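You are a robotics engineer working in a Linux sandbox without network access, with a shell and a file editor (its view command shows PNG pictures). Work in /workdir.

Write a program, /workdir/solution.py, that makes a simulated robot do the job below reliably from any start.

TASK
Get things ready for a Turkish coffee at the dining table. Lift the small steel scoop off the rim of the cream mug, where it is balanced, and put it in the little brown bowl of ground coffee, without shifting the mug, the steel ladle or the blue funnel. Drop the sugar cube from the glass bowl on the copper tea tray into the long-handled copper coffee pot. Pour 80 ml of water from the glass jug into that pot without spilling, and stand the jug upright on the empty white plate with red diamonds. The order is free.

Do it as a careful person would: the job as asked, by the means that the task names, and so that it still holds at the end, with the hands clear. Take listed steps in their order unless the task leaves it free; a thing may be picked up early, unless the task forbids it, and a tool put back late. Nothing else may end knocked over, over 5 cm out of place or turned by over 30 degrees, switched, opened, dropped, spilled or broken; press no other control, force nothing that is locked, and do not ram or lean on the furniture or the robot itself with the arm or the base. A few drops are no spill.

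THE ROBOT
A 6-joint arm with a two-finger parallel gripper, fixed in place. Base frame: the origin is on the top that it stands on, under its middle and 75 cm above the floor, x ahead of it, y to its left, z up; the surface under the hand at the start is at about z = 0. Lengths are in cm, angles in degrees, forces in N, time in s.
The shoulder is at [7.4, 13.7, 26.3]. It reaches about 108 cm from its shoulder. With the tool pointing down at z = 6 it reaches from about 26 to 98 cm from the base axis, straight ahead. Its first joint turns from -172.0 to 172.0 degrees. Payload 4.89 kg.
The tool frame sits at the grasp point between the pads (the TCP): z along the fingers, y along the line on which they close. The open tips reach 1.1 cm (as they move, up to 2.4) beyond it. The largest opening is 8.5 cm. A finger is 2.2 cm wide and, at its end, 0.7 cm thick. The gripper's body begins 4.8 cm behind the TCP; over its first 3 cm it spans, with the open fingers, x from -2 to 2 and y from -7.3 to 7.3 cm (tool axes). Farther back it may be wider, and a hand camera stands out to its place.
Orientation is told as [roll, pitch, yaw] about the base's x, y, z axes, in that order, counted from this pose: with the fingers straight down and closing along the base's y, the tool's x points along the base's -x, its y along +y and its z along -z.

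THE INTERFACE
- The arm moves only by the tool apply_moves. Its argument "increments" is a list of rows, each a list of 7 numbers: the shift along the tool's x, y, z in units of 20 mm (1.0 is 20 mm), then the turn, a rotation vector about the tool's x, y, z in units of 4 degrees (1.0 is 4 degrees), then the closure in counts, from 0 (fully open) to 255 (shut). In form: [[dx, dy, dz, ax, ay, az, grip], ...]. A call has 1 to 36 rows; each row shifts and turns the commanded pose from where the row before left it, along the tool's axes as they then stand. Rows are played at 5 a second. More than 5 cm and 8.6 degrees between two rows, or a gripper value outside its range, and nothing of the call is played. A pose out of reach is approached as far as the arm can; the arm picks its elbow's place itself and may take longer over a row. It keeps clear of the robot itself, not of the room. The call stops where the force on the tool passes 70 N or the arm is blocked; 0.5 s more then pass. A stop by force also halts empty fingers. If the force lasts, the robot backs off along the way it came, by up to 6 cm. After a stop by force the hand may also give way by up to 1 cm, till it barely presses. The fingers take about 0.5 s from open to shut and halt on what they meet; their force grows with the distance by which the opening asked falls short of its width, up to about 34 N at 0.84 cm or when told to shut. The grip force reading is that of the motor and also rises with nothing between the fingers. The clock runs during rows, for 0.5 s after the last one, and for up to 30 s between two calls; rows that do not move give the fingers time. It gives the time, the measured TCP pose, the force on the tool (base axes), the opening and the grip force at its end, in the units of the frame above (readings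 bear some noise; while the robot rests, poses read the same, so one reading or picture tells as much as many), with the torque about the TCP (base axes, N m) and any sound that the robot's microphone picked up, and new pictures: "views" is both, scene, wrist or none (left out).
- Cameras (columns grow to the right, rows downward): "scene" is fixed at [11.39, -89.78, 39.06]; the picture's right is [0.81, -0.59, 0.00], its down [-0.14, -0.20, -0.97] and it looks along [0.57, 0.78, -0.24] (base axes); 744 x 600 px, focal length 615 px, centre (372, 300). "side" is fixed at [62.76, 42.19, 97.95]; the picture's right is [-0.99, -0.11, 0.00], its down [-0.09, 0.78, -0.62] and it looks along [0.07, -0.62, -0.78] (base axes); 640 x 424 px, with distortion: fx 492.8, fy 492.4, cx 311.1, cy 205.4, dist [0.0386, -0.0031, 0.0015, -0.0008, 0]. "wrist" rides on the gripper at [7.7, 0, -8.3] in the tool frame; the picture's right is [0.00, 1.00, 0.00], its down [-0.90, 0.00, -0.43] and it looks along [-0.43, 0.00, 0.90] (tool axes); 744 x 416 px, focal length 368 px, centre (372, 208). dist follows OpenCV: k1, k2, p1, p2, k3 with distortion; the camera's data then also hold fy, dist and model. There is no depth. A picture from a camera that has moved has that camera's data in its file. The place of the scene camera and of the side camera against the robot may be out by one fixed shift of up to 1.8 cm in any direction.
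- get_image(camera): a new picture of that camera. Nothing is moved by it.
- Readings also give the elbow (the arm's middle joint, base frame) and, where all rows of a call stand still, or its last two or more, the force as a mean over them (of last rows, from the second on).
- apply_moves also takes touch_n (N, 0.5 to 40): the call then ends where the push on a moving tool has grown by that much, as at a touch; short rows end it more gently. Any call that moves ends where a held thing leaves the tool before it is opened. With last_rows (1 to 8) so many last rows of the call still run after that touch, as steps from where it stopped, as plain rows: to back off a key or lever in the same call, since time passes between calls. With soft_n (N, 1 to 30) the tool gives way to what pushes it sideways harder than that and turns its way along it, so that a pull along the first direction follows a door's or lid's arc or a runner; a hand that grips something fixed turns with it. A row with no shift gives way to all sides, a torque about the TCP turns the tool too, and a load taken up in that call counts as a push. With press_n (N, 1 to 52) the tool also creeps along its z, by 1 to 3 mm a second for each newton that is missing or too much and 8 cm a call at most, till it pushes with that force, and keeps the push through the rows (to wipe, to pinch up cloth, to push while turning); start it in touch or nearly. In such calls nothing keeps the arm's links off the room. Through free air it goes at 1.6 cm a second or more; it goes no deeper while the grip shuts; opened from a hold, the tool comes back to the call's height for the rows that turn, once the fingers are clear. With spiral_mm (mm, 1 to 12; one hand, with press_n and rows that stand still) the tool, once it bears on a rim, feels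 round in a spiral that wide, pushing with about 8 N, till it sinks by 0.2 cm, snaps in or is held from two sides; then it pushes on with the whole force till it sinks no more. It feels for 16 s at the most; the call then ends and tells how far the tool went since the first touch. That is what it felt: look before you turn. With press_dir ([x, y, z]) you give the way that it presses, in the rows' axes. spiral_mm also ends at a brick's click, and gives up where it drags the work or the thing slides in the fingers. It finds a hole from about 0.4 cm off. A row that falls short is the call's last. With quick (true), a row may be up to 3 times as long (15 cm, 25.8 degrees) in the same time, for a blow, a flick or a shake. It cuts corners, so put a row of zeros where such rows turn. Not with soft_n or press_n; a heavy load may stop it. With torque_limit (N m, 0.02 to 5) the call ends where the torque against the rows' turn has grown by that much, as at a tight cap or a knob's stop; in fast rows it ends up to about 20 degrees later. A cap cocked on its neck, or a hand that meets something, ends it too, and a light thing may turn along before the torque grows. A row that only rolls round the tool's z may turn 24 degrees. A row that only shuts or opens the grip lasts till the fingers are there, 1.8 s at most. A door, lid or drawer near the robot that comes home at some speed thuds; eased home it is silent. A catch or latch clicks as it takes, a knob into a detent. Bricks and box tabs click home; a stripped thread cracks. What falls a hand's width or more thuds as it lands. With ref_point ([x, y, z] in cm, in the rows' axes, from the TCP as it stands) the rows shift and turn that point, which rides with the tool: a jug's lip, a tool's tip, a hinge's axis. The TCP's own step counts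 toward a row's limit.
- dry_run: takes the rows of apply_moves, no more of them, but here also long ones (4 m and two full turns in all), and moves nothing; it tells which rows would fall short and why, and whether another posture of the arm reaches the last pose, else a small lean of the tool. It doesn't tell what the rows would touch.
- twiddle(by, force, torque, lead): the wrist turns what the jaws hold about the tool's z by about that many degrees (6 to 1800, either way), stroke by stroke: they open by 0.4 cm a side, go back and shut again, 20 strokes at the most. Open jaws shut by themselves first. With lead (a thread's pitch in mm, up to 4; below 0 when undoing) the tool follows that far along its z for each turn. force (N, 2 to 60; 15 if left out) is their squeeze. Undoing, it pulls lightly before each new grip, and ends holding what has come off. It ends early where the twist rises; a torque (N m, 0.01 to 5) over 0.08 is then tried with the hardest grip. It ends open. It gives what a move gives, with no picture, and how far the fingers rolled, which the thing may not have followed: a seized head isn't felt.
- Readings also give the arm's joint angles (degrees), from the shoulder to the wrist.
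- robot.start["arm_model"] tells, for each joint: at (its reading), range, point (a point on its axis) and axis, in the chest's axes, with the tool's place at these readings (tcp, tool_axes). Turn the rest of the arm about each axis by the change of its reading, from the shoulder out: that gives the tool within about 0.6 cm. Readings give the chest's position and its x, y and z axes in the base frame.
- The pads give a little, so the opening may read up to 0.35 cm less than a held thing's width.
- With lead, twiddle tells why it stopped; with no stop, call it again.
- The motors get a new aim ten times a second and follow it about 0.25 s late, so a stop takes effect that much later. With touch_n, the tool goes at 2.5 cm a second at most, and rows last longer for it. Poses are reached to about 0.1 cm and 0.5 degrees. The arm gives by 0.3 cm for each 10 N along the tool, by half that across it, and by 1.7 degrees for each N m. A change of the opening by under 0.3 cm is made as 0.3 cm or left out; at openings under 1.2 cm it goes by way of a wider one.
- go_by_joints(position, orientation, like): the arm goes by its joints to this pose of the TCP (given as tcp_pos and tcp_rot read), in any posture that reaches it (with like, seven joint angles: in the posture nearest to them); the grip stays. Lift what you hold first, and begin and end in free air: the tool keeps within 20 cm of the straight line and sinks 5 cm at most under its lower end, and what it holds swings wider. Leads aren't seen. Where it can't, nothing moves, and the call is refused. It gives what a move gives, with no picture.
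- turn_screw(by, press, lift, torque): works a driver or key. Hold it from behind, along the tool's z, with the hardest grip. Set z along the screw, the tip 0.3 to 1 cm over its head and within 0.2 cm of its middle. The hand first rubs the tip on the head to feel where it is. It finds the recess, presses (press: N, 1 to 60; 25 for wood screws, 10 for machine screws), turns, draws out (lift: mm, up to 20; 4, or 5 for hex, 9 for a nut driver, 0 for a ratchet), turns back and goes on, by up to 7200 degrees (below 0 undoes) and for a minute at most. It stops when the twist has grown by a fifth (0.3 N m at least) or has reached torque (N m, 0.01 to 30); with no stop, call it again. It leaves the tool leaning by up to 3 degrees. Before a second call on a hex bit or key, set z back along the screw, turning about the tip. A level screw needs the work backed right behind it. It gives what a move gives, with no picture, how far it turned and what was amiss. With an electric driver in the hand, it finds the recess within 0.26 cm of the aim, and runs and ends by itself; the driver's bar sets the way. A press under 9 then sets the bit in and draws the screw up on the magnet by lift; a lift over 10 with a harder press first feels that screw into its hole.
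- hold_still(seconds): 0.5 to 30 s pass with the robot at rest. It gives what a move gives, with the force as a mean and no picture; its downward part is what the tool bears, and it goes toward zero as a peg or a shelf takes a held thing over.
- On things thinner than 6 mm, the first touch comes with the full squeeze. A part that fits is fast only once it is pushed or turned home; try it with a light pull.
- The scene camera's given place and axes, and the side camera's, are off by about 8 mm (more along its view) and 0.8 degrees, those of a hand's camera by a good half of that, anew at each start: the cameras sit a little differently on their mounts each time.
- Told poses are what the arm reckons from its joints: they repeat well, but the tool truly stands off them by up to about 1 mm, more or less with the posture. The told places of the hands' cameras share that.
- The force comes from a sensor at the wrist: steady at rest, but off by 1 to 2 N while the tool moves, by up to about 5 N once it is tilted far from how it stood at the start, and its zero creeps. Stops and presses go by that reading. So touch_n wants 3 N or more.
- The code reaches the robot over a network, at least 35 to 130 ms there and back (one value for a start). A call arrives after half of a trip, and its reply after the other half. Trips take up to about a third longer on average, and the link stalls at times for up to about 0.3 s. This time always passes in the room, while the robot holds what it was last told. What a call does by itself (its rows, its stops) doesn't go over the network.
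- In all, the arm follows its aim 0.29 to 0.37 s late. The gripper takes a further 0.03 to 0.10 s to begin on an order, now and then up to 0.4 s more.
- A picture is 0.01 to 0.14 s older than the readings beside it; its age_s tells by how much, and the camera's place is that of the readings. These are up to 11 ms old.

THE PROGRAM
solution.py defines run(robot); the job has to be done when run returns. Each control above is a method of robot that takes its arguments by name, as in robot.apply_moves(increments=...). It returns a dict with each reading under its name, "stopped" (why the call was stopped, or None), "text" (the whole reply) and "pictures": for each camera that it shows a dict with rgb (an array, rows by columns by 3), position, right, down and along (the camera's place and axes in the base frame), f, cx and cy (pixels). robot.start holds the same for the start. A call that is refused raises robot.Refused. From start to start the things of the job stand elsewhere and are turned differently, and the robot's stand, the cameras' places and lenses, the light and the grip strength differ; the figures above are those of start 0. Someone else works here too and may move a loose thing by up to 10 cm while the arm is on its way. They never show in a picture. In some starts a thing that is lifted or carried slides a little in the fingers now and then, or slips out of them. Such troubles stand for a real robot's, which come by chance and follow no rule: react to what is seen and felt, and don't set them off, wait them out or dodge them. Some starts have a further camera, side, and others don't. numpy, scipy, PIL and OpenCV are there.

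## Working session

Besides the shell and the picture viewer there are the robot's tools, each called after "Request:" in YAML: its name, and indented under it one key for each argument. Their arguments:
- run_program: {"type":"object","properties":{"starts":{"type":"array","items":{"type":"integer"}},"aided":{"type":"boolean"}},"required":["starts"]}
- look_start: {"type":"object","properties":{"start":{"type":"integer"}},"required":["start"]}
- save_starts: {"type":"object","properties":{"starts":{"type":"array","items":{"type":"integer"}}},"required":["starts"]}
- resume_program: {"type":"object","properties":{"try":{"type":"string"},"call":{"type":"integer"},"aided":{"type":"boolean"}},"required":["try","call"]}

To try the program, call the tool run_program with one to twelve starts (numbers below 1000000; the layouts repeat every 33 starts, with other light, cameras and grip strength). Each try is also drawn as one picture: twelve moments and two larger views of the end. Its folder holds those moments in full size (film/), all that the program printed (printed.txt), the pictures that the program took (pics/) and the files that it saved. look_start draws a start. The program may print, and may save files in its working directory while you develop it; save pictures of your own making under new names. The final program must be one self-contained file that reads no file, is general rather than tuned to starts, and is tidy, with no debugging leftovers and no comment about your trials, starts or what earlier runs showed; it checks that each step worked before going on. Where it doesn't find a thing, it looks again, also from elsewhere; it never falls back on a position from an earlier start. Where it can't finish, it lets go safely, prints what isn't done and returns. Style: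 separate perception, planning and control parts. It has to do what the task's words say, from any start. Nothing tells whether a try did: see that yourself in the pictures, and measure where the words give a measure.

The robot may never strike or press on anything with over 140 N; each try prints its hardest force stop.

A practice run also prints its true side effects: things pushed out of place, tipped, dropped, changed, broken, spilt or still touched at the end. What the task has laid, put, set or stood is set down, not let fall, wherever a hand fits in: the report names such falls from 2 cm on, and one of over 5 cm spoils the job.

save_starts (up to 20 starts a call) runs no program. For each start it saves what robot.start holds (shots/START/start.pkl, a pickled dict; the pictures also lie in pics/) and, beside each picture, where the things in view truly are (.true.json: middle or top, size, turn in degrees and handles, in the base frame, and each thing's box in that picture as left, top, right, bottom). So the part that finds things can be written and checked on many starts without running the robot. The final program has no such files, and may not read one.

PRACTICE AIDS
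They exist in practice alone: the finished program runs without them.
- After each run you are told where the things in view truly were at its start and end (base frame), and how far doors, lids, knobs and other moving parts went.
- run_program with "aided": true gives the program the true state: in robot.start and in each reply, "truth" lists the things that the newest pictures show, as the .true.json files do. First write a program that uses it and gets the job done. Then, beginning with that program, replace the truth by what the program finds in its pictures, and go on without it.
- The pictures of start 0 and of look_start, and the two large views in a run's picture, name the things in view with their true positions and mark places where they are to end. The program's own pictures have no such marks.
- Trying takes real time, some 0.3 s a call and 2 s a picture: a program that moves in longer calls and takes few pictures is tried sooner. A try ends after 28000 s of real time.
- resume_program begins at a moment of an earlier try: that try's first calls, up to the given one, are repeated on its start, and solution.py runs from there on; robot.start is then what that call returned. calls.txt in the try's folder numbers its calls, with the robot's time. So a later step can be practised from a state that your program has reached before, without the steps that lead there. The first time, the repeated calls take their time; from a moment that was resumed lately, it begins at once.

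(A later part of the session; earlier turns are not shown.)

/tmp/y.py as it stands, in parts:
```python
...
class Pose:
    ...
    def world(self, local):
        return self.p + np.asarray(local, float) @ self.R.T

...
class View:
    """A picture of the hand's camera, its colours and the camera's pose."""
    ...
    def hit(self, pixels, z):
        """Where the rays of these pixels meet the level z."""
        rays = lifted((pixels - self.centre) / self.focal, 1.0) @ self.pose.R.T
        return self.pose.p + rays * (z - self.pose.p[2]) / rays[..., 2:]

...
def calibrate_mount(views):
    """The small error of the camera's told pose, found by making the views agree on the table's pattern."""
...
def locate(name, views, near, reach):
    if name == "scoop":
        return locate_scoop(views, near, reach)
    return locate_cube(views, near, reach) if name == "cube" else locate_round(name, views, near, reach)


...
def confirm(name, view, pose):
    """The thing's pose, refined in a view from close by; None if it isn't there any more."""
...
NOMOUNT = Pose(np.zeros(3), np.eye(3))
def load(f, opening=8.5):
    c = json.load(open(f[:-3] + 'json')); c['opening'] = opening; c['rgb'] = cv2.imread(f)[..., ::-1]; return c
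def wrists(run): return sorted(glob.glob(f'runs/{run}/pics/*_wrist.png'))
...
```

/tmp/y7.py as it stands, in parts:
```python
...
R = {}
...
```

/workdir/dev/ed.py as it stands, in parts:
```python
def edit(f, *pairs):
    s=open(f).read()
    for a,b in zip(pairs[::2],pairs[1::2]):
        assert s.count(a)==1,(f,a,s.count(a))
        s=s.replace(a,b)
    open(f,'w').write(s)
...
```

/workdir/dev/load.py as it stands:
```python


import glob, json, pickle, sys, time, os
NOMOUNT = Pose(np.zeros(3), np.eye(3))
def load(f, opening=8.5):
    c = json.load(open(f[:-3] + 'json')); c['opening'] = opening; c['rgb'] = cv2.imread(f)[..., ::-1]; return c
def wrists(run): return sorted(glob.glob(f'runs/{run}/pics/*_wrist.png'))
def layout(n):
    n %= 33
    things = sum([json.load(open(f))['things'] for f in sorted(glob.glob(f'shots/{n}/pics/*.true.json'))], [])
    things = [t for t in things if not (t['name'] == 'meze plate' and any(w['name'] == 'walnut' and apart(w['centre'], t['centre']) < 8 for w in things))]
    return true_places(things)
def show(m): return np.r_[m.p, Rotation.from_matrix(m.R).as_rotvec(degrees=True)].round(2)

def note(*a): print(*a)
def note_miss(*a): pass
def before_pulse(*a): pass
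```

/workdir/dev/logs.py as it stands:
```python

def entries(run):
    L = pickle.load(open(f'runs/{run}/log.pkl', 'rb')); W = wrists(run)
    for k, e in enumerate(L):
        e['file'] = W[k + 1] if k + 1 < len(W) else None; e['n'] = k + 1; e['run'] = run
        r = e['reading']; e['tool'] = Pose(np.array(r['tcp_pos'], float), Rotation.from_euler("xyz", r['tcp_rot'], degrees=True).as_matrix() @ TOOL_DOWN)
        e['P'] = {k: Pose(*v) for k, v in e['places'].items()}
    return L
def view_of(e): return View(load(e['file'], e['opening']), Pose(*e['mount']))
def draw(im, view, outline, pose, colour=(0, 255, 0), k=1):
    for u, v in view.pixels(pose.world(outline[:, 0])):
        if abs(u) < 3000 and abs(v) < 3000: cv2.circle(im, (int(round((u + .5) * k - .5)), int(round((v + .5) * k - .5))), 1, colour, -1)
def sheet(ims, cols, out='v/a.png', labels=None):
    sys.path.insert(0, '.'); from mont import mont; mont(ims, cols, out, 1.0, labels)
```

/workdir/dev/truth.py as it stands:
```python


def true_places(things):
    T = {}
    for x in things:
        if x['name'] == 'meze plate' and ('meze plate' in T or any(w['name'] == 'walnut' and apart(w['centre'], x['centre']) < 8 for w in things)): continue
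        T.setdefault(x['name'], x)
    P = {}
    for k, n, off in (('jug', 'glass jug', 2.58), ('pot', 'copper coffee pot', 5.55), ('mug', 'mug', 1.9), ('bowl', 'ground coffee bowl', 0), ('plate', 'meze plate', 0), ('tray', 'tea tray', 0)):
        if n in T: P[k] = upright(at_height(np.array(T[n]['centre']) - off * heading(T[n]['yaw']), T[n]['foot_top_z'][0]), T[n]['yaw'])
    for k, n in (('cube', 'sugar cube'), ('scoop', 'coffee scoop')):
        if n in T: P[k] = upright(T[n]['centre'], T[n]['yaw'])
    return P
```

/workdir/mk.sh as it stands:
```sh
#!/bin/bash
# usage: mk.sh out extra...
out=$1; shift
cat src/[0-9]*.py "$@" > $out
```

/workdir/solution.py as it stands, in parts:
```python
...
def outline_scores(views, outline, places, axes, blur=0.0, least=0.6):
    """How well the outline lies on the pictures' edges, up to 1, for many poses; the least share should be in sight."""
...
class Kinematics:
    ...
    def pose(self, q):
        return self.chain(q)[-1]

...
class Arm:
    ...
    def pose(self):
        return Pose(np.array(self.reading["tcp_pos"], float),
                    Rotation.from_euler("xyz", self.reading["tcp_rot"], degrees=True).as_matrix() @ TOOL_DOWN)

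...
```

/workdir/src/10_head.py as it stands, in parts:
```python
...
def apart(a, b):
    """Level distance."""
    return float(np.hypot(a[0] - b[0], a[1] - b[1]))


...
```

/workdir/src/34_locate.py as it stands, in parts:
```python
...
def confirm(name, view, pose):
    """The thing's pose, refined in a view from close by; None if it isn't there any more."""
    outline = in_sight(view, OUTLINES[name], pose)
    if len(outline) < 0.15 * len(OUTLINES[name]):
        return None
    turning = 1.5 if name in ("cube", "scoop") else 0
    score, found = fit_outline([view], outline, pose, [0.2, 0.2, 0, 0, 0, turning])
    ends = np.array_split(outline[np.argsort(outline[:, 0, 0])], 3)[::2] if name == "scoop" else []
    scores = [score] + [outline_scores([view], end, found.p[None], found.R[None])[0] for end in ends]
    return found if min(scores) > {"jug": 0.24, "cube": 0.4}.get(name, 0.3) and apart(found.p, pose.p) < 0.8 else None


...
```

```bash
cd /workdir; python3 - <<'EOF'
import sys; sys.path.insert(0,'dev')
from ed import *
edit('src/34_locate.py','''    ends = np.array_split(outline[np.argsort(outline[:, 0, 0])], 3)[::2] if name == "scoop" else []
    scores = [score] + [outline_scores([view], end, found.p[None], found.R[None])[0] for end in ends]
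    return found if min(scores) > {"jug": 0.24, "cube": 0.4}.get(name, 0.3) and apart(found.p, pose.p) < 0.8 else None
''','''    if name == "scoop":     # the straight handle alone would still fit after a shift along it
        cup_end = outline[np.argsort(outline[:, 0, 0])[:len(outline) // 3]]
        score = min(score, outline_scores([view], cup_end, found.p[None], found.R[None])[0])
    return found if score > {"jug": 0.24, "cube": 0.4}.get(name, 0.3) and apart(found.p, pose.p) < 0.8 else None
''')
EOF
./mk.sh solution.py; diff dev/final_v1.py solution.py; cat src/10_head.py src/15_things.py src/30_find.py; sed -n 140,201p src/50_plan.py; sed -n 249,290p src/50_plan.py
```

```text
563,565c563,566
<     ends = np.array_split(outline[np.argsort(outline[:, 0, 0])], 3)[::2] if name == "scoop" else []
<     scores = [score] + [outline_scores([view], end, found.p[None], found.R[None])[0] for end in ends]
<     return found if min(scores) > {"jug": 0.24, "cube": 0.4}.get(name, 0.3) and apart(found.p, pose.p) < 0.8 else None
---
>     if name == "scoop":     # the straight handle alone would still fit after a shift along it
>         cup_end = outline[np.argsort(outline[:, 0, 0])[:len(outline) // 3]]
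>         score = min(score, outline_scores([view], cup_end, found.p[None], found.R[None])[0])
>     return found if score > {"jug": 0.24, "cube": 0.4}.get(name, 0.3) and apart(found.p, pose.p) < 0.8 else None
"""Gets things ready for a Turkish coffee: sugar and water into the pot, jug onto the plate, scoop into the bowl.

Parts: geometry, perception (pictures -> places), planning (places -> arm paths), control (paths -> robot calls)
and the job itself. Lengths are in cm, angles in degrees, forces in N, volumes in ml.
"""
from contextlib import suppress
from copy import copy
from dataclasses import dataclass
from itertools import product

import cv2
import numpy as np
from scipy.integrate import cumulative_trapezoid
from scipy.ndimage import gaussian_filter1d
from scipy.optimize import brentq, least_squares
from scipy.spatial.transform import Rotation


class Trouble(Exception):
    """A step could not be done as planned."""


# ======================================================================================================================
# Geometry
# ======================================================================================================================

UP = np.array([0.0, 0.0, 1.0])
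TOOL_DOWN = np.diag([-1.0, 1.0, -1.0])


def unit(v):
    v = np.asarray(v, float)
    return v / np.linalg.norm(v)


def heading(deg):
    """Level unit vector(s) at this compass angle."""
    a = np.radians(deg)
    return np.stack([np.cos(a), np.sin(a), np.zeros_like(a)], -1)


def bearing(v):
    return float(np.degrees(np.arctan2(v[1], v[0])))


def wrap(deg, period=360.0):
    return (deg + period / 2) % period - period / 2


def at_height(p, z):
    return np.array([p[0], p[1], z], float)


def apart(a, b):
    """Level distance."""
    return float(np.hypot(a[0] - b[0], a[1] - b[1]))


def turn(axis, deg):
    return cv2.Rodrigues(unit(axis) * np.radians(deg))[0]


def turn_between(a, b):
    """Rotation vector in degrees, in the axes of a, that takes orientation a to b."""
    return np.degrees(Rotation.from_matrix(a.T @ b).as_rotvec())


def tool_axes(z, y):
    """The orientation with the fingers along z, closing as nearly as possible along y."""
    z = unit(z)
    y = unit(y - z * np.dot(y, z))
    return np.column_stack([np.cross(y, z), y, z])


def eased(count):
    """Fractions of a way, from rest to rest."""
    return (1 - np.cos(np.pi * np.arange(1, count + 1) / count)) / 2


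@dataclass
class Pose:
    p: np.ndarray
    R: np.ndarray

    @property
    def yaw(self):
        return bearing(self.R[:, 0])

    def world(self, local):
        return self.p + np.asarray(local, float) @ self.R.T

    def local(self, world):
        return (np.asarray(world, float) - self.p) @ self.R

    def shifted(self, by):
        return Pose(self.p + by, self.R)

    def then(self, other):
        return Pose(self.world(other.p), self.R @ other.R)

    def inverse(self):
        return Pose(-self.p @ self.R, self.R.T)


def upright(p, yaw=0.0):
    return Pose(np.asarray(p, float), turn(UP, yaw))


# ======================================================================================================================
# The things of the job
# ======================================================================================================================

# A round thing's frame lies in the middle of its foot, with x toward its handle.
# The jug's wall has ten flats, and a corner under the handle.
JUG_PROFILE = np.array([(4.8, 0), (5.2, 2.5), (5.4, 5), (5.2, 8), (4.8, 11), (4.4, 14.5), (4.8, 17.1)])  # radius, z
JUG_HANDLE = np.array([(6.5, 14.4), (8.3, 14.2), (10, 14), (9.9, 11.5), (9.8, 9), (9.6, 6.6), (7.5, 5.9)])
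JUG_RIM, JUG_HEIGHT = JUG_PROFILE[-1]
JUG_PINCH = np.array([4.35, 0, 12.8])
POT_RIM, POT_HEIGHT, POT_BELLY = 3.55, 8.3, 4.1
POT_INSIDE = np.array([(3.85, 0.49), (3.85, 1.52), (3.28, 4.0)])      # radius, z
MUG_RIM, MUG_HEIGHT = 3.9, 9.9
BOWL_RIM, BOWL_HEIGHT = 4.4, 2.9
PLATE_RIM, PLATE_HEIGHT, PLATE_FLOOR = 8.5, 2.5, 1.0
MILL_RIM, MILL_HEIGHT = 5.0, 16.9
TRAY_RIM, TRAY_HEIGHT, TEA_GLASS_HEIGHT = 14.5, 2.0, 10.0
SUGAR_BOWL_RIM, SUGAR_BOWL_HEIGHT = 4.85, 3.6
# The cube's frame lies in the middle of its top.
CUBE_SIDE, CUBE_HEIGHT, CUBE_TOP = 1.6, 1.1, 1.8
# The scoop's frame lies half way along it, in the plane of its cup's rim and its handle's top, with x along the handle.
SCOOP_CUP, SCOOP_CUP_RIM, SCOOP_CUP_DEPTH, SCOOP_END, SCOOP_HANDLE = -4.35, 2.0, 1.7, 6.55, 0.95
# How it rests, in the frame of the mug or of its own cup's foot.
SCOOP_ON_MUG = Pose(np.array([1.55, 0, 10.65]), turn([0, 1, 0], 8.5))
SCOOP_ON_TABLE = Pose(np.array([4.3, 0, 1.2]), turn([0, 1, 0], 8.5))
WATER_WANTED = 80.0


def on_mug(scoop):
    return scoop.p[2] > MUG_HEIGHT / 2


def light(view):
    return view.light


def redness(view):
    return view.redness


def red(view):
    return ramp(view.redness, 0.4, 0.7) * ramp(view.yellowness, 0.25, 0.1)


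def copper(view):
    return ramp(view.redness, 0.15, 0.3) * ramp(view.yellowness, 0.12, 0.25)


def brass(view):
    return ramp(view.yellowness - view.redness, 0.2, 0.45)


def white(view):
    return ramp(view.light, -0.7, -0.3) * ramp(view.redness, 0.18, 0.08)


def coloured(view):
    return ramp(np.abs(view.redness), 0.08, 0.2)


# Round things: the radius and height of the rim, and rings (colour, inner and outer radius, height) with the mean
# values at which a ring speaks against the thing and for it.
ROUND_THINGS = {
    "plate": (PLATE_RIM, PLATE_HEIGHT, [(red, 5.8, 7.8, 2, 0.03, 0.12), (light, 0, 4.5, 1, -0.7, -0.3),
                                        (coloured, 0, 4.5, 1, 0.2, 0.05)]),
    "tray": (TRAY_RIM, TRAY_HEIGHT, [(copper, 12, 14, 1.2, 0.2, 0.6)]),
    "pot": (POT_RIM, POT_HEIGHT, [(redness, 3.2, 3.8, POT_HEIGHT, 0.02, 0.1), (redness, 0, 2.4, POT_HEIGHT, 0.2, 0.08),
                                  (brass, 5, 14, 9.5, 0.001, 0.007)]),
    "bowl": (BOWL_RIM, BOWL_HEIGHT, [(light, 0, 2.3, 1.8, -1.0, -1.7), (redness, 3.3, 4.2, 2.7, 0.12, 0.3),
                                     (light, 5.2, 6.5, 0, -1.4, -0.9)]),
    "mug": (MUG_RIM, MUG_HEIGHT, [(light, 3.4, 3.9, MUG_HEIGHT, -0.7, -0.4), (light, 0, 3, MUG_HEIGHT, -0.15, -0.35),
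                                  (coloured, 0, 5, MUG_HEIGHT, 0.2, 0.05)]),
    "jug": (JUG_RIM - 0.1, JUG_HEIGHT, [(light, 4.4, 4.9, JUG_HEIGHT, -0.3, -0.55), (redness, 0, 3, 6, 0.2, 0.08),
                                        (light, 0, 3, JUG_HEIGHT, -1.3, -0.9)]),
    "cup": (SCOOP_CUP_RIM, SCOOP_CUP_DEPTH, [(coloured, 0, 1.8, 1, 0.3, 0.1), (light, 0, 0.7, 0.1, -0.6, -0.3),
                                             (light, 1.2, 1.8, 1, -0.25, -0.5)]),
    "mill": (MILL_RIM, MILL_HEIGHT, [(brass, 3, 5, 16, 0.1, 0.4)]),
}


def edge_field(view, points):
    """The edges on a level grid as complex numbers: length 0..1 for their clearness, twice their normal's angle."""
    top = view.sample(view.logs, points)
    slope = cv2.Sobel(top, cv2.CV_32F, 1, 0) + 1j * cv2.Sobel(top, cv2.CV_32F, 0, 1)
    return (slope ** 2).sum(2) / ((np.abs(slope) ** 2).sum(2) + 0.15) * view.sees(points)


def spread(image, kernel):
    return cv2.filter2D(np.ascontiguousarray(image, np.float32), -1, kernel.astype(np.float32),
                        borderType=cv2.BORDER_CONSTANT)


def ring(inner, outer, step):
    """Weights that average over a ring, and each one's angle from the middle."""
    x, y = np.moveaxis(grid((0, 0), outer + step, step), 2, 0)
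    radius = np.hypot(x, y)
    weights = ramp(radius - inner, -step / 2, step / 2) * ramp(outer - radius, -step / 2, step / 2)
    return weights / weights.sum(), np.arctan2(y, x)


def ring_mean(view, image, points, inner, outer, step):
    """The image's mean over what is in sight of a level ring about each grid point."""
    weights, sight = ring(inner, outer, step)[0], view.sees(points)
    return spread(view.sample(image, points) * sight, weights) / np.maximum(spread(sight, weights), 0.2)


def rim_map(view, points, radius, step):
    """How much of a level circle about each grid point lies along edges, and how much of it is in sight."""
    weights, angle = ring(radius - step * 0.75, radius + step * 0.75, step)
    field = edge_field(view, points)
    along = spread(field.real, weights * np.cos(2 * angle)) + spread(field.imag, weights * np.sin(2 * angle))
    seen = spread(view.sees(points), weights)
    return np.maximum(along, 0) / np.maximum(seen, 0.7), seen


def square_map(view, points, side, step):
    """How much of a level square about each grid point lies along edges, at its best turn."""
    field, offsets, maps = edge_field(view, points), grid((0, 0), side, step) @ [1, 1j], []
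    for spin in np.exp(1j * np.radians(np.arange(0, 90, 7.5))):
        x, y = np.abs((offsets / spin).real), np.abs((offsets / spin).imag)
        weights = ramp(np.abs(np.maximum(x, y) - side / 2), 1.5 * step, 0.5 * step)
        normals = np.sign(x - y) * spin ** 2 * weights / weights.sum()
        maps.append(spread(field.real, normals.real) + spread(field.imag, normals.imag))
    return np.max(maps, axis=0)


def round_thing_map(name, views, points, step):
    """The evidence, 0..1, for a round thing that stands at each grid point."""
    radius, height, rings = ROUND_THINGS[name]
    total, count = 0.0, 0.0
    for view in views:
        score, seen = rim_map(view, points + height * UP, radius, step)
        for colour, inner, outer, z, against, in_favour in rings:
            score = score * ramp(ring_mean(view, colour(view), points + z * UP, inner, outer, step), against, in_favour)
        weight = ramp(seen, 0.55, 0.9)
        total, count = total + weight * cv2.dilate(score, np.ones((3, 3))), count + weight
    return total / np.maximum(count, 1.0)


def peaks(scores, points, count, gap):
    """The highest (score, point) pairs that lie at least a gap apart."""
    scores, found = scores.copy(), []
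    for _ in range(count):
        index = np.unravel_index(np.argmax(scores), scores.shape)
        found.append((float(scores[index]), points[index]))
        scores[np.linalg.norm(points - points[index], axis=2) < gap] = 0
    return found
        The camera looks at this slant, toward one of the compass angles given as sides.
        """
        camera, options = pinch.then(CAMERA_IN_TOOL), []
        hand = CAMERA_IN_TOOL.local(np.vstack([self.load[:, :3], FINGER_POINTS]))
        depth = (CARRY_HEIGHT + camera.p[2] - target[2]) / np.cos(np.radians(slant))
        for azimuth in range(0, 360, 10):
            ray = turn(heading(azimuth + 90), -slant) @ -UP
            x, y, z = ray @ camera.R
            free = min(np.arccos(np.max(hand @ [x, y, z] / np.linalg.norm(hand, axis=1))),
                       0.79 - abs(np.arctan2(x, z)), 0.51 - abs(np.arctan2(y, z))) - radius / depth
            for side in sides if free > -0.1 else ():
                R = turn(UP, side - azimuth)
                q = self.kin.joints(Pose(target - R @ (depth * ray + camera.p), R).then(pinch))
                if q is not None:
                    options.append((np.abs(q - like).max() + 3 * max(0, 30 - q[2]) + 1000 * max(0, 0.1 - free), q))
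        posture = next((q for _, q in sorted(options, key=lambda o: o[0]) if self.room(q) > 1.5), None)
        if posture is None:
            raise Trouble("there is no place to look from with the jug in the hand")
        return posture

    def strain(self, poses, ignore=(), load=NO_BALLS):
        """A cost for passing through these tool poses: it grows near things, the table and the joints' limits."""
        postures = [self.kin.joints(pose) for pose in poses]
        if any(q is None for q in postures) or np.abs(np.diff(postures, axis=0)).max(initial=0) > 60:
            return np.inf
        arm = np.vstack([self.kin.arm_balls(q) for q in postures])
        arm_gap = self.gap(arm)
        hand_gap = self.gap(np.vstack([moved(HAND_BALLS[:6], pose) for pose in poses]), ignore)
        hand_gap = min([hand_gap] + [self.gap_to_self(q, load) for q in postures])
        if min(arm_gap, hand_gap) < 1.0:
            return np.inf
        slack = np.minimum(postures - self.kin.limits[:, 0], self.kin.limits[:, 1] - postures).min(axis=0)
        return (max(0, 6 - arm_gap) ** 2 + max(0, 4 - hand_gap) ** 2 + max(0, 15 - np.min(arm[:, 2] - arm[:, 3]))
                + 0.2 * np.maximum(0, 15 - slack).sum())

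    def pour_course(self, pinch, handle):
        """Cost and compass angle of the best way to tilt the jug over the pot; pinch is the tool in the jug's frame."""
        pot, shape, best = self.places["pot"].p, jug_balls(handle), (np.inf, None)
        for course in np.arange(0, 360, 5.0):
            jugs = [pouring(pot, course, tilt) for tilt in POUR_TILTS]
            cost = self.strain([jug.then(pinch) for jug in jugs], ["jug"], moved(shape, pinch.inverse()))
            if cost < best[0]:
                swept = np.vstack([moved(shape, jug) for jug in jugs])
                gap = self.gap(swept, ["jug", "pot"])
                if gap > 1.2 and self.gap(swept, ["jug"]) > 0.9:
                    best = min(best, (cost + max(0, 4 - gap) ** 2, course), key=lambda b: b[0])
        return best

    def standing(self, pinch, handle):
        """Cost and pose, in the plate's frame, for the best way to stand the jug there."""
        plate, shape, options = self.places["plate"], jug_balls(handle), []
        for short in (0, 0.5, 1.0):
            for yaw in range(0, 360, 10):
                jug = upright(plate.p + PLATE_FLOOR * UP + short * unit(at_height(self.kin.base - plate.p, 0)), yaw)
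                tool = jug.then(pinch)
                cost = self.strain([tool, tool.shifted(JUG_LIFT * UP)], ["jug"], moved(shape, pinch.inverse()))
                if np.isfinite(cost):
                    gap = self.gap(moved(shape, jug.shifted(4 * UP)), ["jug", "plate"])
                    cost += 10 * short + max(0, 4 - gap) ** 2 if gap > 0.5 else np.inf
                options.append((cost, plate.inverse().then(jug)))
            if np.isfinite([cost for cost, _ in options]).any():
                break
    def cube_drop(self, like):
        """The cube in the pot's frame, just inside its mouth."""
        options = []
        for yaw in range(0, 360, 15):
            cube = upright((POT_HEIGHT - 0.9) * UP, yaw)
            tool = self.places["pot"].then(cube).then(CUBE_PINCH)
            options.append((self.strain([tool, tool.shifted(8 * UP)]) + self.detour(like, tool), cube))
        return self.cheapest(options, "the pot")

    def scoop_grasp(self):
        """The tool in the scoop's frame, for a pinch on its handle that leans no more than the reach needs.

        The pinch lies outside the mug's rim or, on the table, where the handle stands clear of it.
        """
        scoop, options = self.places["scoop"], []
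        at = scoop.world([4.7, 0, -0.25] if on_mug(scoop) else [-0.3, 0, -0.1])
        along, across = heading(scoop.yaw), heading(scoop.yaw + 90)
        for roll in range(-36, 37, 3):
            for pitch in range(-30, 31, 10):
                R = turn(along, roll) @ turn(across, pitch) @ tool_axes(-UP, across)
                tool = Pose(at - 1.6 * R[:, 2], R)
                cost = self.strain([tool.shifted(-8 * R[:, 2]), tool, tool.shifted(3 * UP)], ["mug"])
                options.append((cost + abs(roll) / 2 + abs(pitch) / 3, scoop.inverse().then(tool)))
        return self.cheapest(options, "the scoop")

    def scoop_rest(self, like, pinch):
        """The scoop in the bowl's frame: its cup on the coffee, a little past the middle, its handle over the rim.

        The handle is kept from pointing at the mug, whose wide tray may reach close to the bowl.
        """
        bowl, options = self.places["bowl"], []
        to_mug = bearing(self.places.get("mug", bowl).p - bowl.p)
        for yaw in range(0, 360, 15):
            R = turn(UP, yaw) @ turn([0, 1, 0], -12)
            rest = Pose(BOWL_HEIGHT * UP - 1.15 * heading(yaw) - R @ [SCOOP_CUP, 0, 0], R)
            tool = bowl.then(rest).then(pinch)
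            cost = self.strain([tool, tool.shifted(8 * UP)], ["bowl"]) + self.detour(like, tool)
            room = self.gap(moved(HAND_BALLS[6:], tool) * [1, 1, 0, 1] + [0, 0, 5, 0], ["bowl"])
            options.append((cost + max(0, 2.5 - room) ** 2 + 25 * ramp(abs(wrap(yaw - to_mug)), 100, 40), rest))
        return self.cheapest(options, "the bowl")
```

```bash
cd /workdir; cat > /tmp/x.py <<'EOF'
for run, ks in (('029_start308', (-7, -3)), ('029_start310', (-3,)), ('025_start225', (-3,))):
    W = wrists(run); mount = calibrate_mount([View(load(f), NOMOUNT) for f in W[1:9]])
    for k in ks:
        vs = [View(load(f), mount) for f in W[k-2:k]]
        pose = locate('scoop', vs, vs[0].hit(vs[0].centre + [0, -35], 10), 3); v = View(load(W[k], 3.0), mount)
        print(run, k, [confirm('scoop', v, Pose(pose.world(d), pose.R)) is not None for d in ([0,0,0], [3,0,0], [0,2,0], [0,-5,0], [-6,0,0], [6,0,0])])
EOF
./mk.sh /tmp/y.py dev/truth.py dev/load.py dev/logs.py /tmp/x.py && python3 /tmp/y.py; cp solution.py dev/final_v2.py; awk 'length>120' solution.py | wc -l
```

```text
029_start308 -7 [True, False, False, False, False, False]
029_start308 -3 [True, False, False, False, False, False]
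029_start310 -3 [True, False, False, False, True, False]
025_start225 -3 [True, False, False, False, False, False]
0
```

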